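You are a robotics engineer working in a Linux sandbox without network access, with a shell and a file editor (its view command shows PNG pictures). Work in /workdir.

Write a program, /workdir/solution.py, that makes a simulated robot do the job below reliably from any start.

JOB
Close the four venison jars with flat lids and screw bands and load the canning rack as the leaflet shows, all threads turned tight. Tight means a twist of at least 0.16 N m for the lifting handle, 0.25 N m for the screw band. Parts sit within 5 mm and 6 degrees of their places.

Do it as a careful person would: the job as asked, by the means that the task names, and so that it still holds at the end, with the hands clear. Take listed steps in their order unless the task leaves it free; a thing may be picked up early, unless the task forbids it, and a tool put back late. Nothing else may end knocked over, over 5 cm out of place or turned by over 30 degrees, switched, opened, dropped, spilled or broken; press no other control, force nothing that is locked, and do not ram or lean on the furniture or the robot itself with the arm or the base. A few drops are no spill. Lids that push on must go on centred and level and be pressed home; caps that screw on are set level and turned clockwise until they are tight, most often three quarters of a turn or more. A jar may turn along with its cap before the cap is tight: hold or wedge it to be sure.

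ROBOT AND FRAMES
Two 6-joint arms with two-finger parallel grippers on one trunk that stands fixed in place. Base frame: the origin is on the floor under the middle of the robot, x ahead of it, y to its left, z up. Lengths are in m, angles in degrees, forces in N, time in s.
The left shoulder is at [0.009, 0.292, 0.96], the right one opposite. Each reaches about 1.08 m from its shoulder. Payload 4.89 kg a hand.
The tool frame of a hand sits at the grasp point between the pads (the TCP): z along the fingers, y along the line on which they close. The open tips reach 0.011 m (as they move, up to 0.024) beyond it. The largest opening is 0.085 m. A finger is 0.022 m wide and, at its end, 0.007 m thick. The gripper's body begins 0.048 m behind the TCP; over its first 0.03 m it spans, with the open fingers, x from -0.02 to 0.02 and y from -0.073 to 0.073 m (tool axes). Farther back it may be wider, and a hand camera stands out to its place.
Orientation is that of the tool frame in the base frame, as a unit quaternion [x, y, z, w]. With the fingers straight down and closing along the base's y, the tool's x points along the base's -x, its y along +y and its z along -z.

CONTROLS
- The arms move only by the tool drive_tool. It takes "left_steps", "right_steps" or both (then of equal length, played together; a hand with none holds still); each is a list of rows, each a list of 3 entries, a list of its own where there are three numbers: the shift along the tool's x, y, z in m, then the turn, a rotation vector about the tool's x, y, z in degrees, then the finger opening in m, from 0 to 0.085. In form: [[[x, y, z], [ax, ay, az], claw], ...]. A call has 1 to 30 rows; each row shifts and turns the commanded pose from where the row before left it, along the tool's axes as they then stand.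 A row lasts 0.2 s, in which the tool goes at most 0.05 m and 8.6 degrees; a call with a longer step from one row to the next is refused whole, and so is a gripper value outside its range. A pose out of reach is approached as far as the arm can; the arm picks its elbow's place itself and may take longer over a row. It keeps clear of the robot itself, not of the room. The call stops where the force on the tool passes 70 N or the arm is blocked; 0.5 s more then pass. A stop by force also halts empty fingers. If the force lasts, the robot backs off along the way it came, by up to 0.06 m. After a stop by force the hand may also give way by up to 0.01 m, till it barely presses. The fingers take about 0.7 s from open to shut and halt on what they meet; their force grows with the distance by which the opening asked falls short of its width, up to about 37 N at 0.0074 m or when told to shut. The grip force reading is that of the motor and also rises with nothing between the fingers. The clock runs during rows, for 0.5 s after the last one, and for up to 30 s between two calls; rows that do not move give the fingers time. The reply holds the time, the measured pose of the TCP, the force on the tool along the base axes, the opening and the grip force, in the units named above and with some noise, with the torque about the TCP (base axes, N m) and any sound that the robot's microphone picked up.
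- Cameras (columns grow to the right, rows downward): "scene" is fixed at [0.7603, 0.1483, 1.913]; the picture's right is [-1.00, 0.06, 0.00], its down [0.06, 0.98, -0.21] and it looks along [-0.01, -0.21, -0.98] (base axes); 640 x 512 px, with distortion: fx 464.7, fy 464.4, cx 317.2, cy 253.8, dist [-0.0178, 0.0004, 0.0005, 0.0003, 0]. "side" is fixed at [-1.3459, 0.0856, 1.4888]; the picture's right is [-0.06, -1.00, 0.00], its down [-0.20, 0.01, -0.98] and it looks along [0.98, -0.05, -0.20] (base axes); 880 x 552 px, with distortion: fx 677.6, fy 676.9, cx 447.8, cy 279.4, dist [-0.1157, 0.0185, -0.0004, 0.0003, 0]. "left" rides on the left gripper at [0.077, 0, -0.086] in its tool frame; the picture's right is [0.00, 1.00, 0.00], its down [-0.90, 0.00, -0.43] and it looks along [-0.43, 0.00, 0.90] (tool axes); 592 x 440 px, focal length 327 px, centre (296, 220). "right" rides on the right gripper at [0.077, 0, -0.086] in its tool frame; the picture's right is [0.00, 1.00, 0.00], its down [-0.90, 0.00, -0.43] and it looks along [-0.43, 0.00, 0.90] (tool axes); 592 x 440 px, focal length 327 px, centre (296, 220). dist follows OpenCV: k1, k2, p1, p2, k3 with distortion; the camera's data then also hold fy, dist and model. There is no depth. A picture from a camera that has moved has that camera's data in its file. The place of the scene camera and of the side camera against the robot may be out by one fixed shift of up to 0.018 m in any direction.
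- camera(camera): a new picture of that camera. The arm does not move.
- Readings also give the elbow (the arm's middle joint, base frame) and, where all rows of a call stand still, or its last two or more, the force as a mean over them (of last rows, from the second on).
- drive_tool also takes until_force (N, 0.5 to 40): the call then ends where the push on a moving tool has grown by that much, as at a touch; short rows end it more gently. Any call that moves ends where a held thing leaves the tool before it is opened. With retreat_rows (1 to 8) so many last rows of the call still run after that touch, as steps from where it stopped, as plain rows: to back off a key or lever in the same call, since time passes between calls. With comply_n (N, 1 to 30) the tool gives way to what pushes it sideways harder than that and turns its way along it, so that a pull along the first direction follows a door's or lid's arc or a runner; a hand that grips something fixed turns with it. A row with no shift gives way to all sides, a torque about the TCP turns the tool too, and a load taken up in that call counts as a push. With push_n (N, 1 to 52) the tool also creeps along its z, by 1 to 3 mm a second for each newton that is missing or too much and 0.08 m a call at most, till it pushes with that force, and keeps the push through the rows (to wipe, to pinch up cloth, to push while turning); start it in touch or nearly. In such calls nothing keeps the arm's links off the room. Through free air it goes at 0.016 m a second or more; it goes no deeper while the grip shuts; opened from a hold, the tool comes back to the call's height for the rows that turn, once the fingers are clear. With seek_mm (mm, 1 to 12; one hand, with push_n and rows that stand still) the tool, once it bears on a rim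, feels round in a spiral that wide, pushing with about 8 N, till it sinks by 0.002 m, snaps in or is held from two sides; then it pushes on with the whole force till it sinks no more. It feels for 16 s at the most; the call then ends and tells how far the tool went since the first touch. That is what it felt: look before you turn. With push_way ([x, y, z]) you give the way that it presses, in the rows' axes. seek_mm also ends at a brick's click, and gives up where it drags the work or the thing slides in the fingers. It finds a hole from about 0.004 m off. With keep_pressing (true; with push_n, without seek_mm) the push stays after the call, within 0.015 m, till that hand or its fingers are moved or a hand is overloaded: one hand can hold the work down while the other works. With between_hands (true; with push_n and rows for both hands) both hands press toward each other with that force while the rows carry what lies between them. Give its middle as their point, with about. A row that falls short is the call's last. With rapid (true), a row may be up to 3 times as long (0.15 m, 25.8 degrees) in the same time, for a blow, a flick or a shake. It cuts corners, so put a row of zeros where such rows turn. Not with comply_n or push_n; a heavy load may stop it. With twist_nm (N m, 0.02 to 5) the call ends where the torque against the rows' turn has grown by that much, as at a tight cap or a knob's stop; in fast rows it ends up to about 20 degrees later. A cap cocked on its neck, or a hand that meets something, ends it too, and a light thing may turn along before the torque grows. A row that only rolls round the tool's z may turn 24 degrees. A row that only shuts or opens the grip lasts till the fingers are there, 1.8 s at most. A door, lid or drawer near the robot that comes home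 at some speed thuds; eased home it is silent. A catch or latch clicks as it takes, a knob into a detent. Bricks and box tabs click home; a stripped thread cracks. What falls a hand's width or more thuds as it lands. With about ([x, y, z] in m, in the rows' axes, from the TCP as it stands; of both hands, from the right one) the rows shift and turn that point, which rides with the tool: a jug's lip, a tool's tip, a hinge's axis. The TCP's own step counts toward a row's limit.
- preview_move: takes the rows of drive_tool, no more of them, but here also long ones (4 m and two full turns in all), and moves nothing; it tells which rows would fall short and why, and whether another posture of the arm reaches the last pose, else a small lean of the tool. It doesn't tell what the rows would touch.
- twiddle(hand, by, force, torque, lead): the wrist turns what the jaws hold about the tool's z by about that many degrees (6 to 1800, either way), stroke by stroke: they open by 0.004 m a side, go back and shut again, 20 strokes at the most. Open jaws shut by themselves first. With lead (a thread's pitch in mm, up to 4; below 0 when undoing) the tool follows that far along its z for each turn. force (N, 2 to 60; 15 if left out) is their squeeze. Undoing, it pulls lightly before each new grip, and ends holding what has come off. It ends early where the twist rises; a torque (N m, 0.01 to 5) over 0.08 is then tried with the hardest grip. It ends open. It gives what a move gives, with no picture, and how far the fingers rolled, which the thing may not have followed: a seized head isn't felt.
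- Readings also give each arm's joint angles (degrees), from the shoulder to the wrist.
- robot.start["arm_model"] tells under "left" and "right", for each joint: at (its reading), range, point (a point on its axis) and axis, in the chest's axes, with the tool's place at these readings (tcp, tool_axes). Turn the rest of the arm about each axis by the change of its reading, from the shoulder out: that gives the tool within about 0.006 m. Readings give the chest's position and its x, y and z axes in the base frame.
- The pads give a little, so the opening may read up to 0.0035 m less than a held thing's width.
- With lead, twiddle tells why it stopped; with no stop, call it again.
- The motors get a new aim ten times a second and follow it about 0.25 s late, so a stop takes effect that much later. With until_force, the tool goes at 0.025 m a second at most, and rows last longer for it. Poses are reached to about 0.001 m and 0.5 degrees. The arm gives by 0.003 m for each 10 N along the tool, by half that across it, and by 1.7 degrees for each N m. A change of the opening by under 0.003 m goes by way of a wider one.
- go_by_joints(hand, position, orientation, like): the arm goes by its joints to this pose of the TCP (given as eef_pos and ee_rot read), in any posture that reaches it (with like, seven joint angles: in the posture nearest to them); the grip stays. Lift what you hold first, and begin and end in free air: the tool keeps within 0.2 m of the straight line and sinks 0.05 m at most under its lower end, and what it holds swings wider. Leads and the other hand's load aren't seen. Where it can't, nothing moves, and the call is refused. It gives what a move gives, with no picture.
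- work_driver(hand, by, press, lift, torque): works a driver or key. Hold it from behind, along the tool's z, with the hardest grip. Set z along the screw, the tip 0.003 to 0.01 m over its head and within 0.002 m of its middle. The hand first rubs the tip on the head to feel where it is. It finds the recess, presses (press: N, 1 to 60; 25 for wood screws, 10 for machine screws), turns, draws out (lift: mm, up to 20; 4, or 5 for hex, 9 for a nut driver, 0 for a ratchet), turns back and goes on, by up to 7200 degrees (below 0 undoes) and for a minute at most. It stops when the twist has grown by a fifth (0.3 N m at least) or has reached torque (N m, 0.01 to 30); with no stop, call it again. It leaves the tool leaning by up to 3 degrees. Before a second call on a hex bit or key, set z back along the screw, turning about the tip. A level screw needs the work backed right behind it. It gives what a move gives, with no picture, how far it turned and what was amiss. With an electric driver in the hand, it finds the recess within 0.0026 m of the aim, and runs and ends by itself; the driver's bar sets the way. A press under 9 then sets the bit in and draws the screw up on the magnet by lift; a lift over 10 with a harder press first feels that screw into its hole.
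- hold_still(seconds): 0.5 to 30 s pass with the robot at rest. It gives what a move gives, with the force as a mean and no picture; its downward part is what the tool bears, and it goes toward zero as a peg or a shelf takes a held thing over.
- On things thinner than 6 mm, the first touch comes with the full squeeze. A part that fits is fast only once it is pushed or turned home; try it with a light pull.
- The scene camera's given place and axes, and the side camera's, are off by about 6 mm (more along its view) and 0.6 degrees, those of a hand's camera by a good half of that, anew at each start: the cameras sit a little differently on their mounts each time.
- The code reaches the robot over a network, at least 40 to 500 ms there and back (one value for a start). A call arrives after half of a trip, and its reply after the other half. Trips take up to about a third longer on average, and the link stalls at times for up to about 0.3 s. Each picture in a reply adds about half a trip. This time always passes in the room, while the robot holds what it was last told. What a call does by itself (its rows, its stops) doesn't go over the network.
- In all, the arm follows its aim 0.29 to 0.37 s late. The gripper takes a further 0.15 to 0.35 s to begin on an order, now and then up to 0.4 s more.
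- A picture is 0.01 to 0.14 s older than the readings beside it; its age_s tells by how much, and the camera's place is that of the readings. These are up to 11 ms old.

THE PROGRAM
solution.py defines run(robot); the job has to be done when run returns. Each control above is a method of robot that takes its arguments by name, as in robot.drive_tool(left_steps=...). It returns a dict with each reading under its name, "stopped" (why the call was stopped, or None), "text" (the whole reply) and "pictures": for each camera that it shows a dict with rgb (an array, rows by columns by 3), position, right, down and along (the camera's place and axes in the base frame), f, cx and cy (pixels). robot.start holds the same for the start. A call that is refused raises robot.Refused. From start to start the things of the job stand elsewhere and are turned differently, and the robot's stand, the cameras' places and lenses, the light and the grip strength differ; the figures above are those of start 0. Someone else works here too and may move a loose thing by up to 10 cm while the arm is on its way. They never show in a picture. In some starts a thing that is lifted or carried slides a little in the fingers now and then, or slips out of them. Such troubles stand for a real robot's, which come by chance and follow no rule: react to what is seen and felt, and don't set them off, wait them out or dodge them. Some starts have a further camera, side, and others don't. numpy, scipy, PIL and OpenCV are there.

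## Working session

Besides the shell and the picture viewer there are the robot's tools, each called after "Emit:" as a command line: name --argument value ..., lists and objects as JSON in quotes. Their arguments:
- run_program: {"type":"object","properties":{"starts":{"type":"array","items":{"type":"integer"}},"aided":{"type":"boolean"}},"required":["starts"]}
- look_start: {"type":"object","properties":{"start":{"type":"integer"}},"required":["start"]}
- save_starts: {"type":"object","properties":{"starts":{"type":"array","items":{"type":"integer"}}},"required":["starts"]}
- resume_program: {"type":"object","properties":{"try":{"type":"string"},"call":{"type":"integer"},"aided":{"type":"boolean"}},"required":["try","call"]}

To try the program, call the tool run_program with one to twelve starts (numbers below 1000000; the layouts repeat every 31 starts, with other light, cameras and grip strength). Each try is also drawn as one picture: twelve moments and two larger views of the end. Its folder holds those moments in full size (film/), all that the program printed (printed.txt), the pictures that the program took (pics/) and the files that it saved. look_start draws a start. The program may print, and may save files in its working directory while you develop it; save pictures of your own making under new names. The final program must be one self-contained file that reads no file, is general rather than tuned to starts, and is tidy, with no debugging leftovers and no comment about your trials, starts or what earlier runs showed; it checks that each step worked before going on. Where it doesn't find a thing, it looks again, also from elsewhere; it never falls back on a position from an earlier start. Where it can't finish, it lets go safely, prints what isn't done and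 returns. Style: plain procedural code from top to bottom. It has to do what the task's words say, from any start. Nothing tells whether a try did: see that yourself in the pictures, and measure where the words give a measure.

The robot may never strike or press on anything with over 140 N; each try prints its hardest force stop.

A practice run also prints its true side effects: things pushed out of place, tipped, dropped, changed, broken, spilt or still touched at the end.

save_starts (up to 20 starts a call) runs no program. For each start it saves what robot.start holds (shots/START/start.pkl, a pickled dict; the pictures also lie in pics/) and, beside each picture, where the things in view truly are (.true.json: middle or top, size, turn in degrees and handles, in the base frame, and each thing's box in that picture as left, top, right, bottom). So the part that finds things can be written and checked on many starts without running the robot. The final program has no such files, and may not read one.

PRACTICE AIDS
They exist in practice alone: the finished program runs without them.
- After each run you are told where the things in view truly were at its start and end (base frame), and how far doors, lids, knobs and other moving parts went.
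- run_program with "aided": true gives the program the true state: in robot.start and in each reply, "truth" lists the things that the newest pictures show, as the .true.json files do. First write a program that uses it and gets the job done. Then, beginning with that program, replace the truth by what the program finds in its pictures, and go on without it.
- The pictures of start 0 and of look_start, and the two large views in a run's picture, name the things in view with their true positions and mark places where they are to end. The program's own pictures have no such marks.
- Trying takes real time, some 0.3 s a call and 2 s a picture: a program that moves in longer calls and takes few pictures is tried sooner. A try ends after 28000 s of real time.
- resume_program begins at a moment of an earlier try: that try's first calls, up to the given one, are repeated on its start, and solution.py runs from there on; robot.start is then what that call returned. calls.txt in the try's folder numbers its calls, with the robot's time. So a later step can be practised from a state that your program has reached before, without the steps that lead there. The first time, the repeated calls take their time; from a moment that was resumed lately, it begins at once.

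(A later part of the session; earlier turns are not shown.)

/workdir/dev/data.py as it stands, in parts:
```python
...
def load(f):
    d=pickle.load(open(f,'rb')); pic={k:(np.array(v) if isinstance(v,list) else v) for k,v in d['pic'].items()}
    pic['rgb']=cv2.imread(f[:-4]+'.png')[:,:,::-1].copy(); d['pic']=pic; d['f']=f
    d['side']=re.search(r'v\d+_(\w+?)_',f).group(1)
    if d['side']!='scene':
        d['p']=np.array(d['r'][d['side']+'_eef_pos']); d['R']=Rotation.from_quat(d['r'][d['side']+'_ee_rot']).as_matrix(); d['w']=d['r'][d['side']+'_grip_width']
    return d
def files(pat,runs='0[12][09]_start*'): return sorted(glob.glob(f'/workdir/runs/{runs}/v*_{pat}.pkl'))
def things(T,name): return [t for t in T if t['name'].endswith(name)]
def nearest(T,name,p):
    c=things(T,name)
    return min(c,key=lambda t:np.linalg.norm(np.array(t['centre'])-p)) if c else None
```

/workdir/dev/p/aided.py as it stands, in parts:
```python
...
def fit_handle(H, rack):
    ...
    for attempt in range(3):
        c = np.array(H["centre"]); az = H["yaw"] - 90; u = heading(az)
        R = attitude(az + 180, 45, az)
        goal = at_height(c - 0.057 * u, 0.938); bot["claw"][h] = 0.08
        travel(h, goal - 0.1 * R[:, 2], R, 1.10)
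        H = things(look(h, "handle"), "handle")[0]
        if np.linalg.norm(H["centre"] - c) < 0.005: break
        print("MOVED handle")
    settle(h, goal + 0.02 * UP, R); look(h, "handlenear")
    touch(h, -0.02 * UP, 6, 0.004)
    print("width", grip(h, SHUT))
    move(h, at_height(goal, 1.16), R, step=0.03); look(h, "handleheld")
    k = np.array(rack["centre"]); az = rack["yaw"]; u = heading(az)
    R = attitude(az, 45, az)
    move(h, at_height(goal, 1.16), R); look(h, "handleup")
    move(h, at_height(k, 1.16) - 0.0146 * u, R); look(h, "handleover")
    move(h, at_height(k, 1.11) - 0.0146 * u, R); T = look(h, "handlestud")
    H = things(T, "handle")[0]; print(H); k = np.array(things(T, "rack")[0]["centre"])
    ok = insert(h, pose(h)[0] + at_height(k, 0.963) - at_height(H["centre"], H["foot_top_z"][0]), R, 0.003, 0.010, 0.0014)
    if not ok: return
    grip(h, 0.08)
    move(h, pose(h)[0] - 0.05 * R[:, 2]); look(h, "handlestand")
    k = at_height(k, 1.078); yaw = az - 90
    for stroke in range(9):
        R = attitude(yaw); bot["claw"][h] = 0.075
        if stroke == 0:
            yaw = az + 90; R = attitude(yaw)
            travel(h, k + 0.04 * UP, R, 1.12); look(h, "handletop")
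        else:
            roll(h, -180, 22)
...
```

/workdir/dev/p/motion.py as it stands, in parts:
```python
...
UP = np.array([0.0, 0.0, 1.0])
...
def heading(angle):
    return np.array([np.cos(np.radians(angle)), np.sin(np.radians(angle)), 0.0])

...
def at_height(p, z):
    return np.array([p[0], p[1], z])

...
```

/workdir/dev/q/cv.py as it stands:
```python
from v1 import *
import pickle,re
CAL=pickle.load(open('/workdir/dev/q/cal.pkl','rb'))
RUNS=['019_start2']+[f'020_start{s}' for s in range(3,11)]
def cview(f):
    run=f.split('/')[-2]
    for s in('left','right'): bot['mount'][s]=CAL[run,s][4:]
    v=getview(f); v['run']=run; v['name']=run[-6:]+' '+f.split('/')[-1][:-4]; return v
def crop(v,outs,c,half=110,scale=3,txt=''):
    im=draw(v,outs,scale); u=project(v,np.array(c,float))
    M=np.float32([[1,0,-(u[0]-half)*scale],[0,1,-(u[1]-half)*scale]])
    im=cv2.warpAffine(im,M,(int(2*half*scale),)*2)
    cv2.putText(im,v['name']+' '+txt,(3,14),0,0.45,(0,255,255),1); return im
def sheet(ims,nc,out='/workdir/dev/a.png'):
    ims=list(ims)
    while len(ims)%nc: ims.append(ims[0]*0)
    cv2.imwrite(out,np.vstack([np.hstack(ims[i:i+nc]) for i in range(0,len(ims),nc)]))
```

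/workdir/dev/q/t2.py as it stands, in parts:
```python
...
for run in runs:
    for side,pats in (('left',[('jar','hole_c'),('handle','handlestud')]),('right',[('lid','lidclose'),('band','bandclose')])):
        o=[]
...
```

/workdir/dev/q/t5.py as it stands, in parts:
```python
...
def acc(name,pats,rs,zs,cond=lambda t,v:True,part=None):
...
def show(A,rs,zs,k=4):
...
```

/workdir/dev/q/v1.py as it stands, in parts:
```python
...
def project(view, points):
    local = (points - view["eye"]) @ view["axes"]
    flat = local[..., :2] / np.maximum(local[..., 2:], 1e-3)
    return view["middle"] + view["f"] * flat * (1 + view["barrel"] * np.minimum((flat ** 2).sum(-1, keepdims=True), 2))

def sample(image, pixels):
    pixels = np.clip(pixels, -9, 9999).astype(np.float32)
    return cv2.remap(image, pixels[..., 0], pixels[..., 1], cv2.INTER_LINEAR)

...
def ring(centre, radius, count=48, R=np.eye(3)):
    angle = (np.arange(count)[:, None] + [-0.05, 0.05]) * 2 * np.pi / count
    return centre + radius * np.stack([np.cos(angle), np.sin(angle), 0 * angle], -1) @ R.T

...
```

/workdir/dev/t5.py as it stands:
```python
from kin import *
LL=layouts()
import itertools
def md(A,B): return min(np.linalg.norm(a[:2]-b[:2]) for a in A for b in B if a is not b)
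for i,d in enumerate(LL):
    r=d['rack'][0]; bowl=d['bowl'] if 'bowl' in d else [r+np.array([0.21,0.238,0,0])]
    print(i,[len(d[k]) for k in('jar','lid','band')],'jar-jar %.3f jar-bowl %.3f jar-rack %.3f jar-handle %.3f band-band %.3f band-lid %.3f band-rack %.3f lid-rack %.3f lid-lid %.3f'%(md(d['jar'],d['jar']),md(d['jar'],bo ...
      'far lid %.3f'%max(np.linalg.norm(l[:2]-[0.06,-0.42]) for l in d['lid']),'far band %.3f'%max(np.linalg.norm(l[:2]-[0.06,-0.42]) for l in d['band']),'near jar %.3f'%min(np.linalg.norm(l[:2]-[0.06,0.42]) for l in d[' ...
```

View /workdir/dev/a.png

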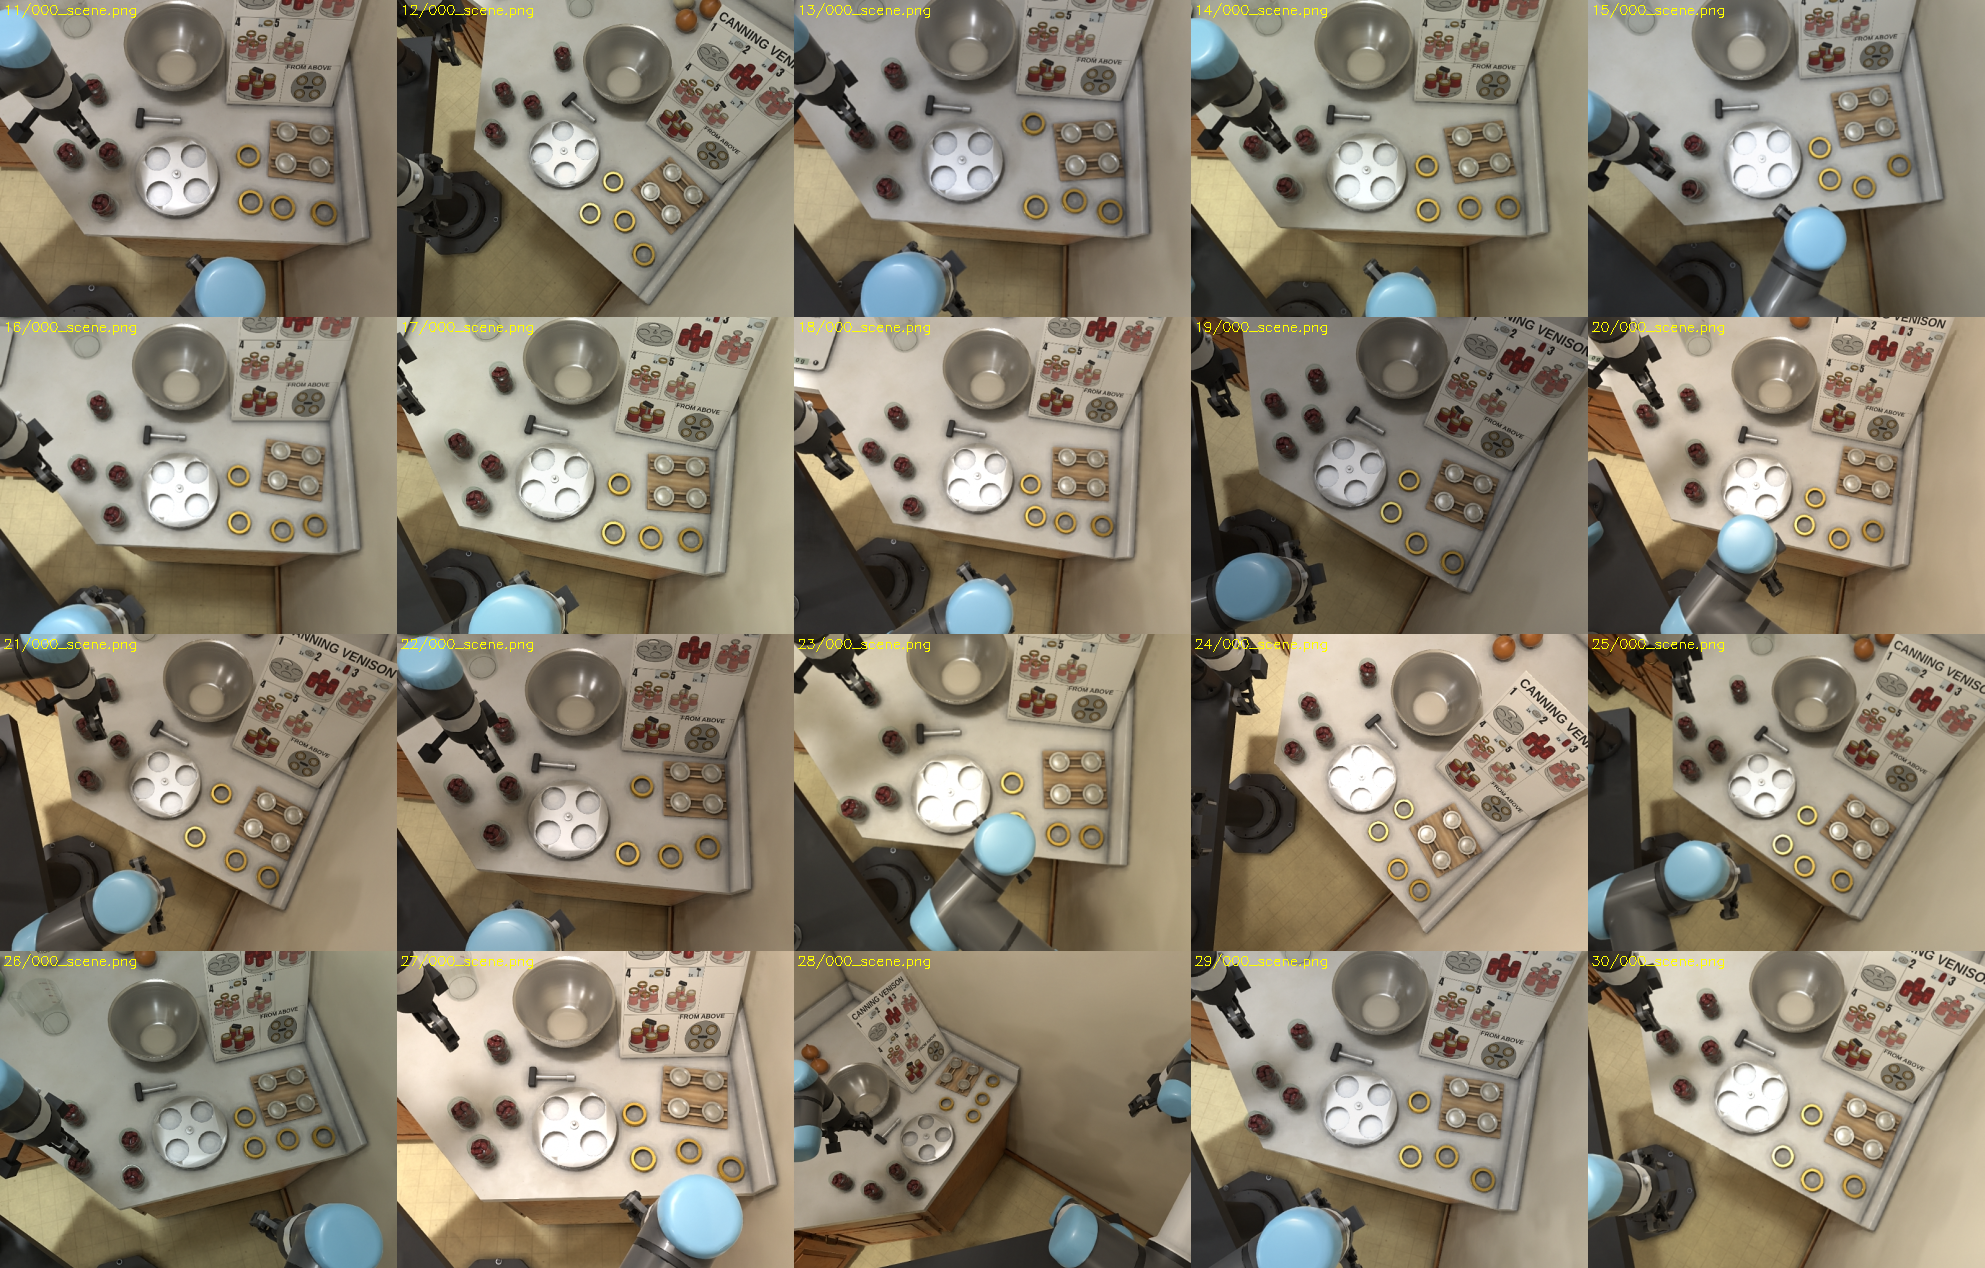

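```bash
cd /workdir/dev/q; cat > t6.py <<'EOF'
from t5 import *
np.set_printoptions(legacy='1.25')
rs=np.arange(0.014,0.035,0.0002); zs=np.arange(-0.006,0.022,0.0005)
ims=[show(acc('lid',['lid','lidon','band','bandover'],rs,zs,lambda t,v:not any(np.linalg.norm(np.array(b['centre'])-t['centre'])<0.02 for b in things(v['d']['truth'],'band'))),rs,zs,8),
     show(acc('band',['band','cal[0-2]','hole_a'],rs,zs,lambda t,v:t['centre'][2]<0.93),rs,zs,8)]
cv2.imwrite('/workdir/dev/b.png',np.hstack(ims))
ims=[]
for r in RUNS[:2]:
  for tag,name in (('lid','lid'),('lidclose','lid'),('lidon','lid'),('band','band'),('bandon','band')):
    v=cview(files(tag,r)[0]); t=nearest(v['d']['truth'],name,v['d']['p']+0.05*v['d']['R'][:,2]); ims.append(crop(v,[],t['centre'],80,2.4))
  for tag in ('handle','handlenear','handleheld','handlestud','handlestand'):
    v=cview(files(tag,r.replace('start3','start5'))[0]); t=nearest(v['d']['truth'],'handle',v['d']['p']); ims.append(crop(v,[],t['centre'],160,1.2))
sheet(ims,5)
EOF
time python t6.py
```

```text
lid 195
[(22.0, 5.0, 0.9), (27.2, 4.5, 0.87), (18.8, 2.0, 0.85), (23.0, -5.0, 0.68), (31.4, 5.5, 0.22), (33.6, 19.0, 0.16)]
band 86
[(22.6, 14.0, 0.91), (29.2, 15.5, 0.86), (32.0, 1.0, 0.78), (24.2, 3.5, 0.73), (19.4, 7.5, 0.69), (14.0, -3.5, 0.35)]
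real	0m47.575s
user	0m45.582s
sys	0m3.202s
```

View /workdir/dev/a.png

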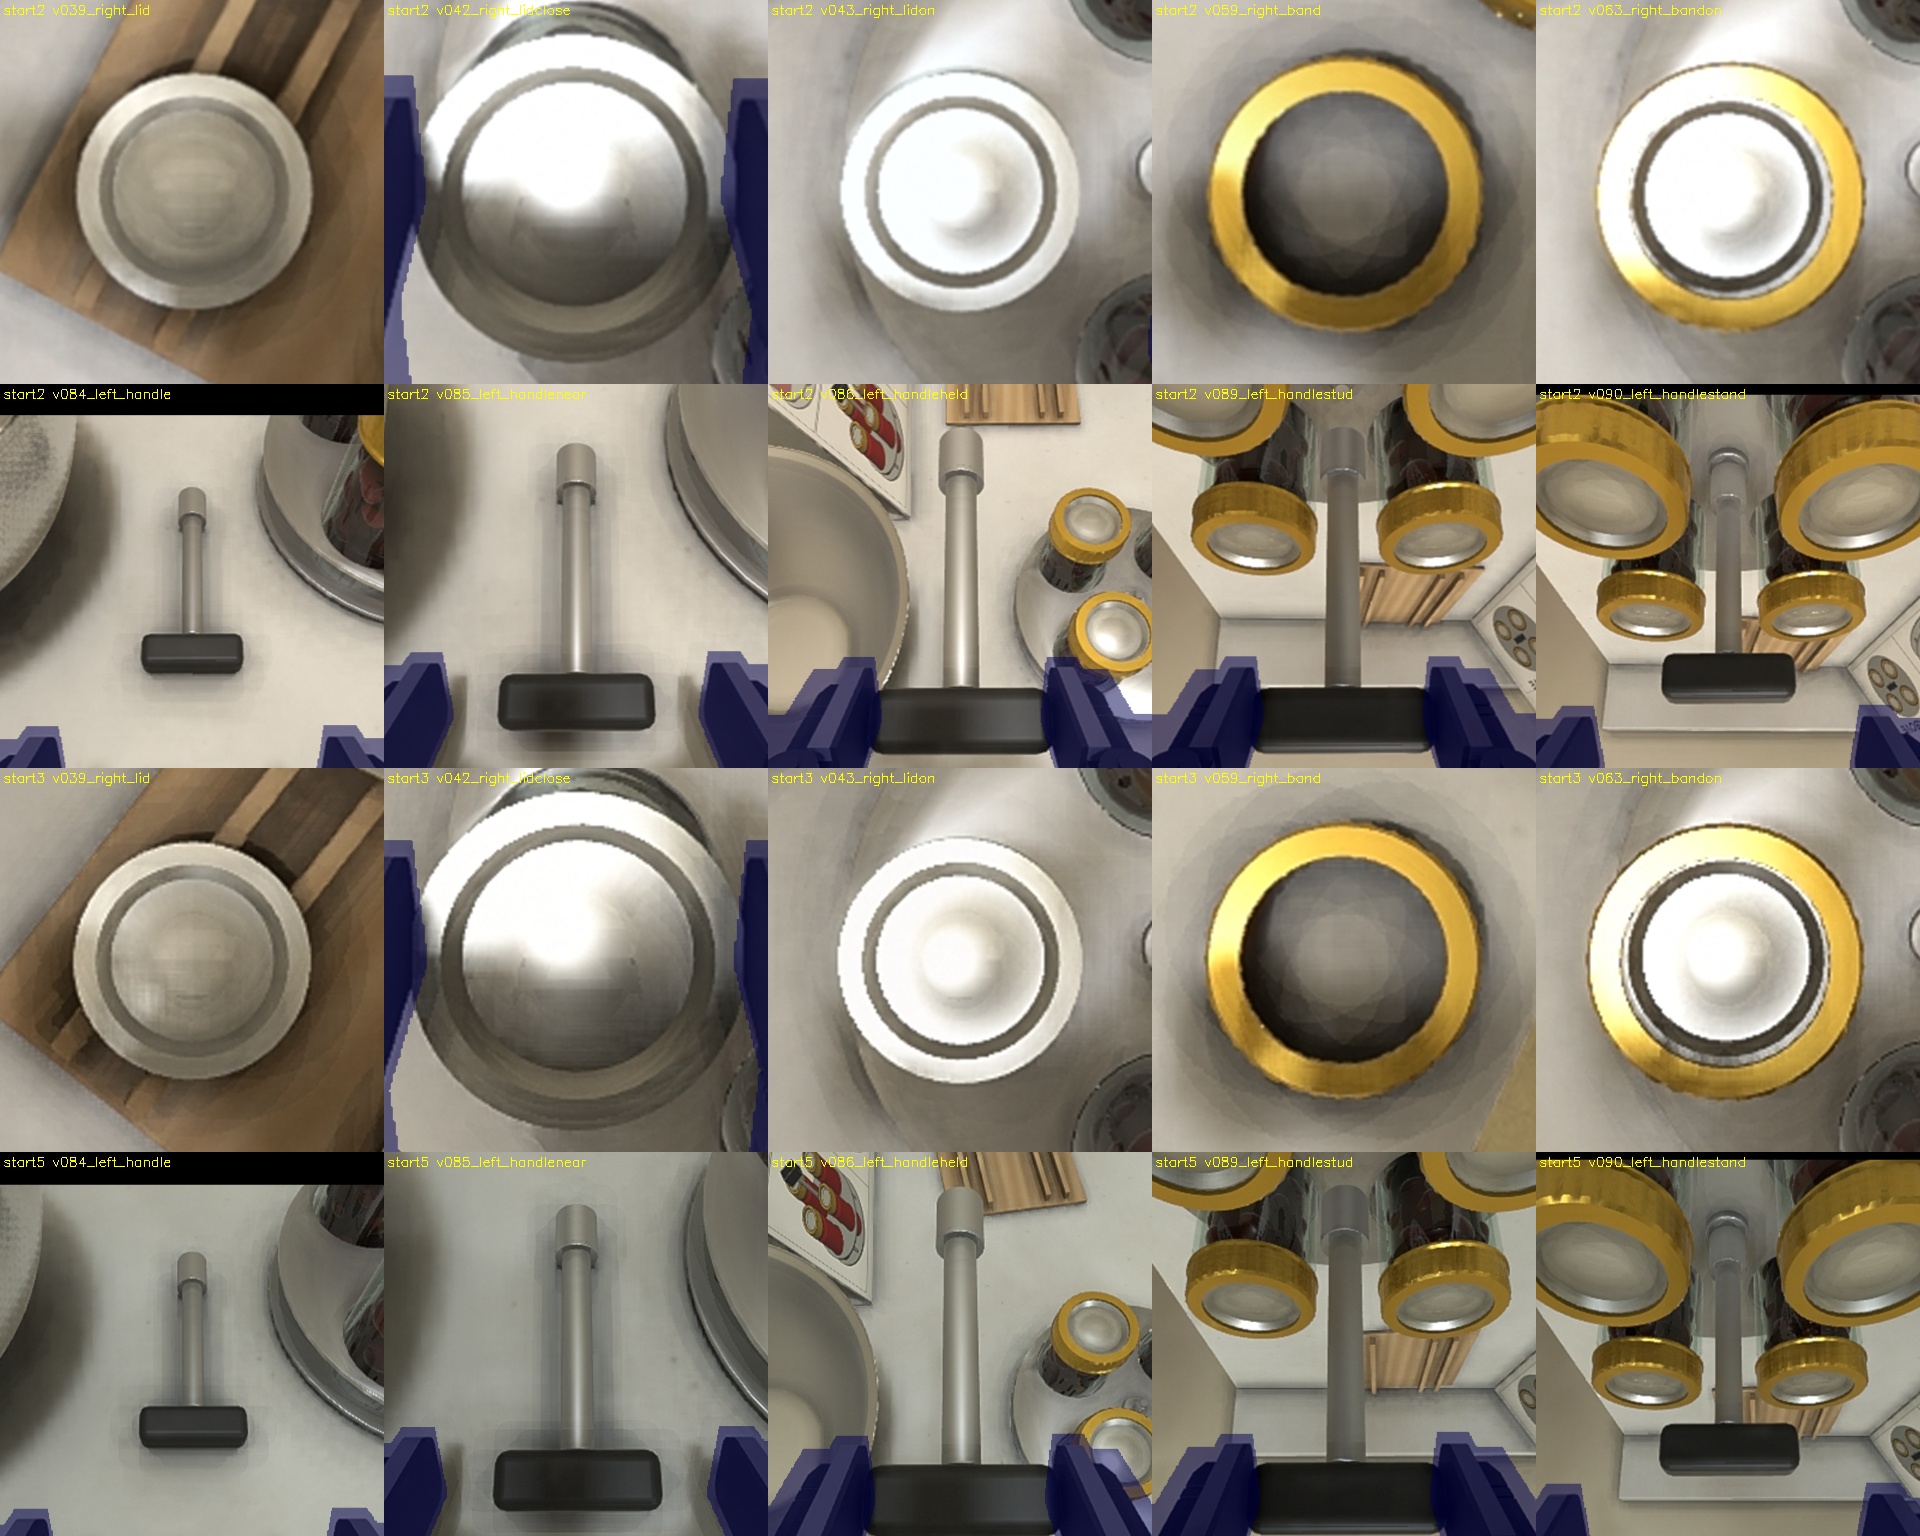

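View /workdir/dev/b.png

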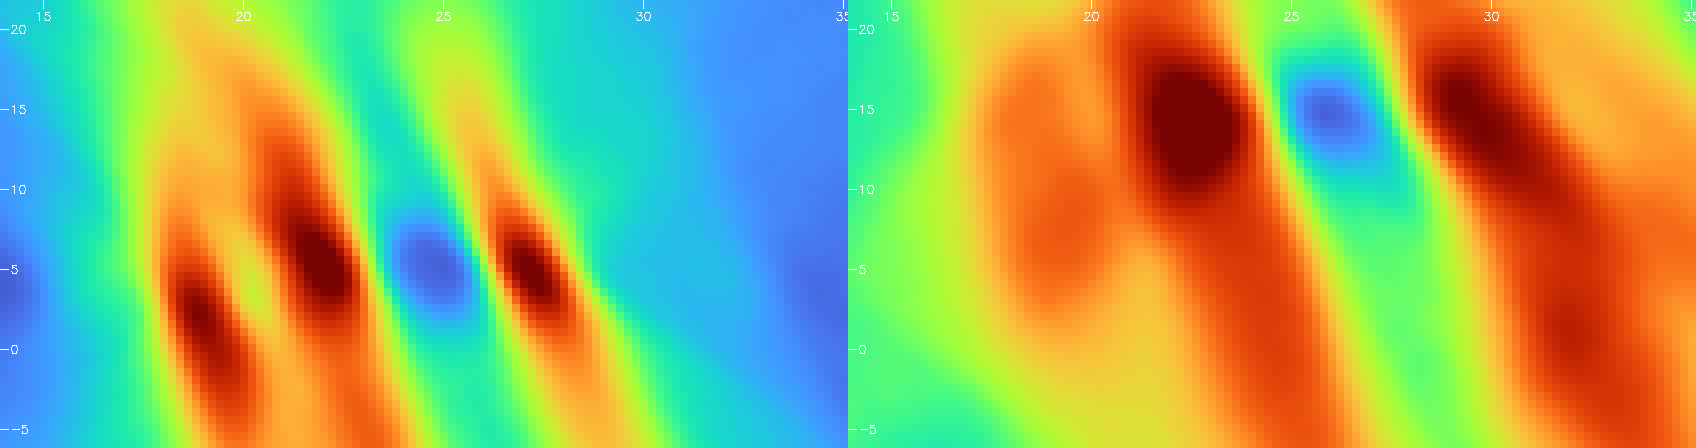

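```bash
cd /workdir/dev/q; cat > t7.py <<'EOF'
from cv import *
ims=[]
for r in ('020_start3','020_start7'):
  for f in files('*',r):
    d=pickle.load(open(f,'rb'))
    L=[t for t in things(d['truth'] or [],'jar') if t['tilt']>60]
    if not L: continue
    v=cview(f)
    for t in L:
        u=project(v,np.array(t['centre']))
        if 30<u[0]<560 and 30<u[1]<400: print(v['name'],t); ims.append(crop(v,[],t['centre'],120,1.3))
print(len(ims)); sheet(ims[:24],6)
EOF
python t7.py | cut -c1-200 | head -40
```

```text
start3 v021_left_jarheld {'name': 'venison jar', 'centre': [0.519, 0.16, 0.944], 'size': [0.06, 0.06, 0.092], 'yaw': 143.0, 'tilt': 90, 'foot_top_z': [0.904, 0.984]}
start3 v027_left_jarheld {'name': 'venison jar', 'centre': [0.519, 0.16, 0.944], 'size': [0.06, 0.06, 0.092], 'yaw': 143.0, 'tilt': 90, 'foot_top_z': [0.904, 0.984]}
start3 v032_left_jar {'name': 'venison jar', 'centre': [0.519, 0.16, 0.944], 'size': [0.06, 0.06, 0.092], 'yaw': 143.0, 'tilt': 90, 'foot_top_z': [0.904, 0.984]}
start3 v033_left_jarheld {'name': 'venison jar', 'centre': [0.519, 0.16, 0.944], 'size': [0.06, 0.06, 0.092], 'yaw': 143.0, 'tilt': 90, 'foot_top_z': [0.904, 0.984]}
start3 v038_scene_jars {'name': 'venison jar', 'centre': [0.519, 0.16, 0.944], 'size': [0.06, 0.06, 0.092], 'yaw': 143.0, 'tilt': 90, 'foot_top_z': [0.904, 0.984]}
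start3 v046_right_lidover {'name': 'venison jar', 'centre': [0.519, 0.16, 0.944], 'size': [0.06, 0.06, 0.092], 'yaw': 143.0, 'tilt': 90, 'foot_top_z': [0.904, 0.984]}
start3 v067_right_bandover {'name': 'venison jar', 'centre': [0.519, 0.16, 0.944], 'size': [0.06, 0.06, 0.092], 'yaw': 143.0, 'tilt': 90, 'foot_top_z': [0.904, 0.984]}
start3 v069_right_bandon {'name': 'venison jar', 'centre': [0.519, 0.16, 0.944], 'size': [0.06, 0.06, 0.092], 'yaw': 143.0, 'tilt': 90, 'foot_top_z': [0.904, 0.984]}
start3 v083_scene_bands {'name': 'venison jar', 'centre': [0.519, 0.16, 0.944], 'size': [0.06, 0.06, 0.092], 'yaw': 143.0, 'tilt': 90, 'foot_top_z': [0.904, 0.984]}
start3 v092_left_handledone {'name': 'venison jar', 'centre': [0.519, 0.16, 0.944], 'size': [0.06, 0.06, 0.092], 'yaw': 143.0, 'tilt': 90, 'foot_top_z': [0.904, 0.984]}
start3 v093_scene_end {'name': 'venison jar', 'centre': [0.519, 0.16, 0.944], 'size': [0.06, 0.06, 0.092], 'yaw': 143.0, 'tilt': 90, 'foot_top_z': [0.904, 0.984]}
start7 v092_left_handletop {'name': 'venison jar', 'centre': [0.568, 0.313, 0.943], 'size': [0.06, 0.06, 0.092], 'yaw': -140.0, 'tilt': 90, 'foot_top_z': [0.908, 0.979]}
start7 v094_scene_end {'name': 'venison jar', 'centre': [0.568, 0.313, 0.943], 'size': [0.06, 0.06, 0.092], 'yaw': -140.0, 'tilt': 90, 'foot_top_z': [0.908, 0.979]}
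13
```

View /workdir/dev/a.png

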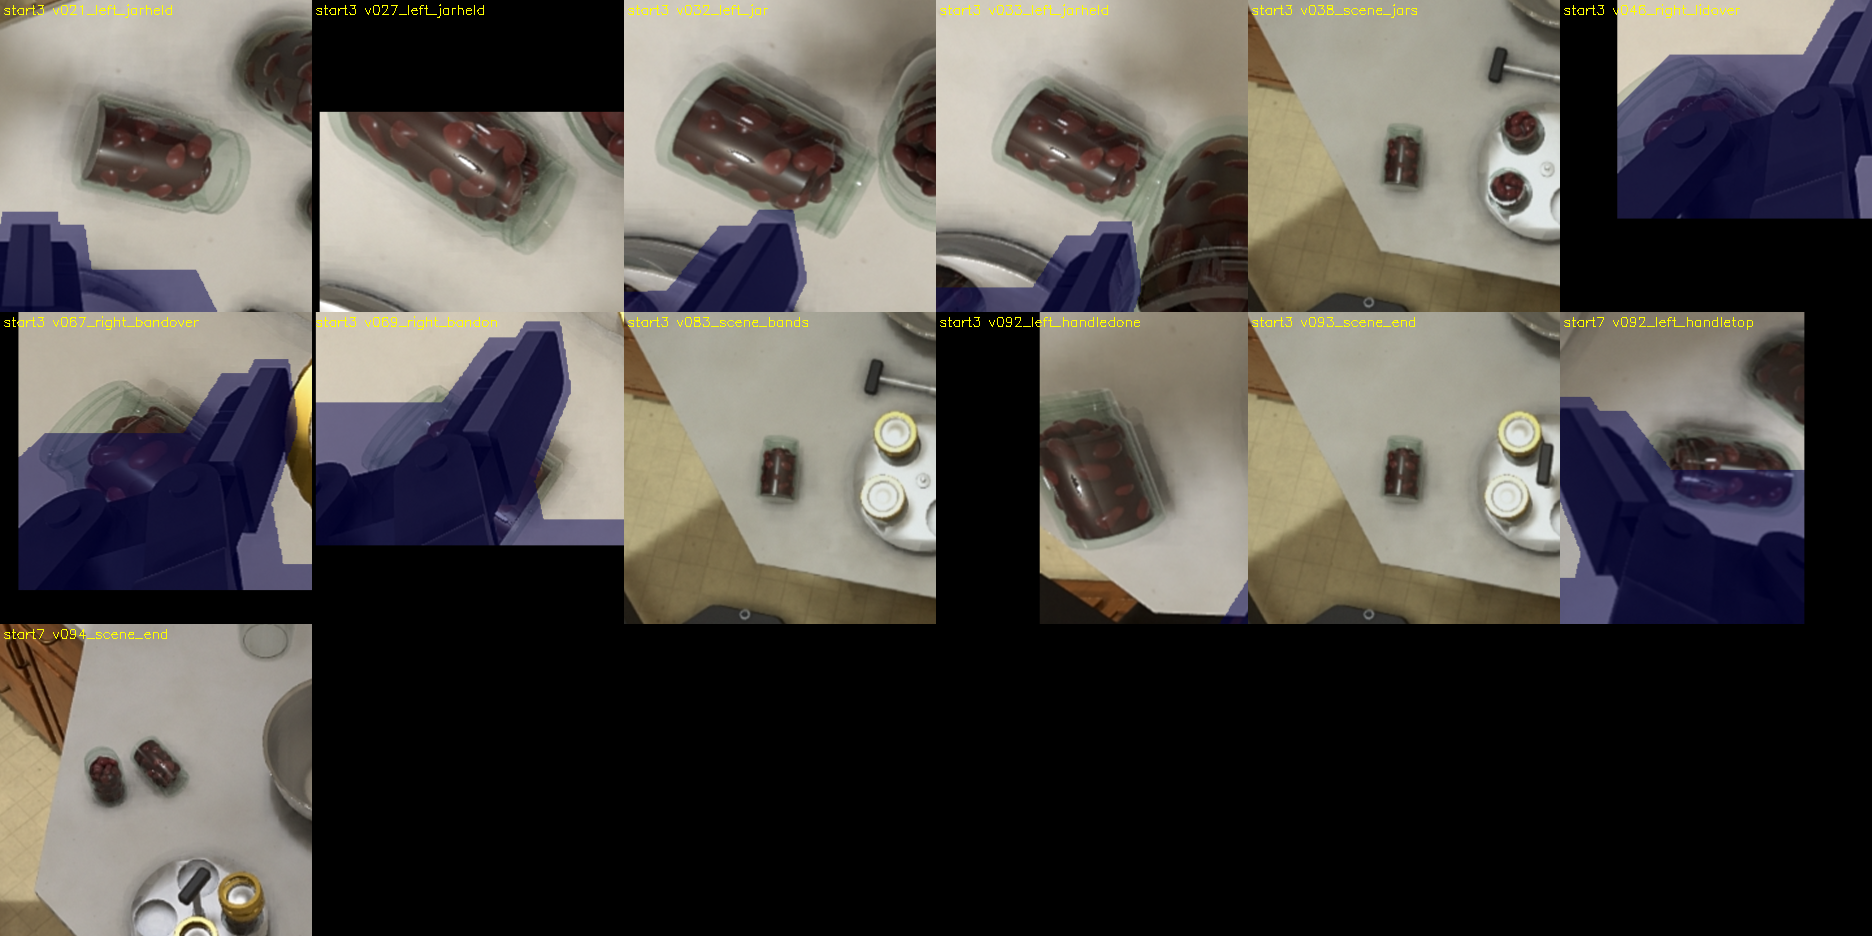

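```bash
cd /workdir/dev/q; cat > t8.py <<'EOF'
from cv import *
np.set_printoptions(precision=2)
S={}
def add(k,v,P):
    u=project(v,P); ok=(sample(v['free'],u[None])[0]>0.99)
    if ok.mean()<0.9: return
    L=sample(v['light'],u[None])[0]; med=np.median(v['light'].mean(2))
    S.setdefault(k,[]).append(np.c_[L[:,0]-L[:,1],L[:,1]-L[:,2],L.mean(1)-med])
for run in RUNS:
  for f in files('cal[0-3]',run)+files('lid',run)+files('band',run)+files('jar',run)+files('handle',run)+files('lidon',run)+files('bandon',run):
    v=cview(f); T=v['d']['truth']
    for t in T:
        c=np.array(t['centre']); n=t['name'].split()[-1]
        if np.linalg.norm((c-v['eye'])[:2])>0.2: continue
        if n=='jar' and not t['tilt'] and c[2]<0.962: add('meat',v,ring(c+[0,0,0.022],0.014,24).mean(1)); add('counter',v,ring(at_height(c,0.914),0.055,24).mean(1))
        if n=='band' and not t['tilt']: add('gold' if c[2]<0.95 else 'goldon',v,ring(c+[0,0,0.008],0.026,24).mean(1))
        if n=='lid' and c[2]<0.94: add('lid',v,ring(c,0.012,24).mean(1)); add('wood',v,ring(c-[0,0,0.008],0.034,24).mean(1))
        if n=='handle' and c[2]<0.93: u=heading(t['yaw']-90); add('black',v,c-0.051*u+np.linspace(-.02,.02,24)[:,None]*np.cross(u,UP)+[0,0,0.006])
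for k,a in S.items():
    a=np.array(a); print(k,len(a)); 
    for i,n in enumerate(('r-g','g-b','lum')): print('   ',n,np.percentile(a[...,i],[1,5,25,50,75,95,99]),'per-thing median',np.percentile(np.median(a[...,i],1),[0,5,50,95,100]))
EOF
python t8.py
```

```text
meat 76
    r-g [0.02 0.12 0.26 0.39 0.46 0.57 0.63] per-thing median [0.23 0.25 0.38 0.48 0.53]
    g-b [-0.02  0.01  0.05  0.07  0.1   0.12  0.15] per-thing median [-0.    0.03  0.08  0.1   0.12]
    lum [-1.6  -1.41 -1.06 -0.85 -0.68 -0.46 -0.15] per-thing median [-1.32 -1.22 -0.82 -0.62 -0.58]
gold 127
    r-g [0.05 0.17 0.2  0.22 0.24 0.29 0.3 ] per-thing median [0.17 0.19 0.22 0.29 0.3 ]
    g-b [0.55 0.69 0.74 0.77 0.8  0.83 0.85] per-thing median [0.7  0.72 0.77 0.83 0.84]
    lum [-0.57 -0.45 -0.32 -0.23 -0.1   0.2   0.41] per-thing median [-0.47 -0.38 -0.22  0.05  0.15]
counter 57
    r-g [-0.04 -0.01  0.03  0.05  0.08  0.4   0.51] per-thing median [-0.    0.    0.05  0.09  0.09]
    g-b [0.01 0.03 0.07 0.1  0.12 0.15 0.31] per-thing median [0.02 0.04 0.1  0.13 0.13]
    lum [-1.28 -0.99 -0.24 -0.02  0.22  0.38  0.44] per-thing median [-0.27 -0.24 -0.02  0.35  0.41]
black 73
    r-g [-0.02 -0.02 -0.    0.01  0.04  0.07  0.08] per-thing median [-0.02 -0.01  0.01  0.07  0.07]
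    g-b [-0.01 -0.    0.02  0.03  0.06  0.09  0.1 ] per-thing median [-0.01 -0.    0.03  0.09  0.1 ]
    lum [-0.92 -0.88 -0.78 -0.72 -0.66 -0.51 -0.45] per-thing median [-0.91 -0.87 -0.72 -0.51 -0.45]
lid 63
    r-g [-0.    0.01  0.03  0.04  0.06  0.11  0.12] per-thing median [0.01 0.02 0.04 0.11 0.11]
    g-b [0.03 0.07 0.1  0.12 0.14 0.19 0.2 ] per-thing median [0.06 0.07 0.12 0.19 0.19]
    lum [-0.16 -0.13 -0.07  0.02  0.12  0.3   0.58] per-thing median [-0.09 -0.07  0.04  0.19  0.23]
wood 62
    r-g [0.03 0.09 0.13 0.16 0.18 0.23 0.24] per-thing median [0.12 0.13 0.15 0.21 0.22]
    g-b [0.08 0.14 0.2  0.23 0.26 0.31 0.33] per-thing median [0.17 0.19 0.23 0.29 0.29]
    lum [-1.02 -0.7  -0.49 -0.34 -0.19 -0.03  0.07] per-thing median [-0.49 -0.45 -0.36 -0.19 -0.11]
goldon 59
    r-g [-0.02 -0.01  0.08  0.17  0.2   0.26  0.27] per-thing median [0.04 0.12 0.18 0.25 0.26]
    g-b [0.   0.06 0.56 0.71 0.76 0.82 0.85] per-thing median [0.53 0.58 0.71 0.82 0.84]
    lum [-0.88 -0.59 -0.14 -0.    0.26  0.5   0.57] per-thing median [-0.59 -0.1   0.01  0.12  0.18]
```

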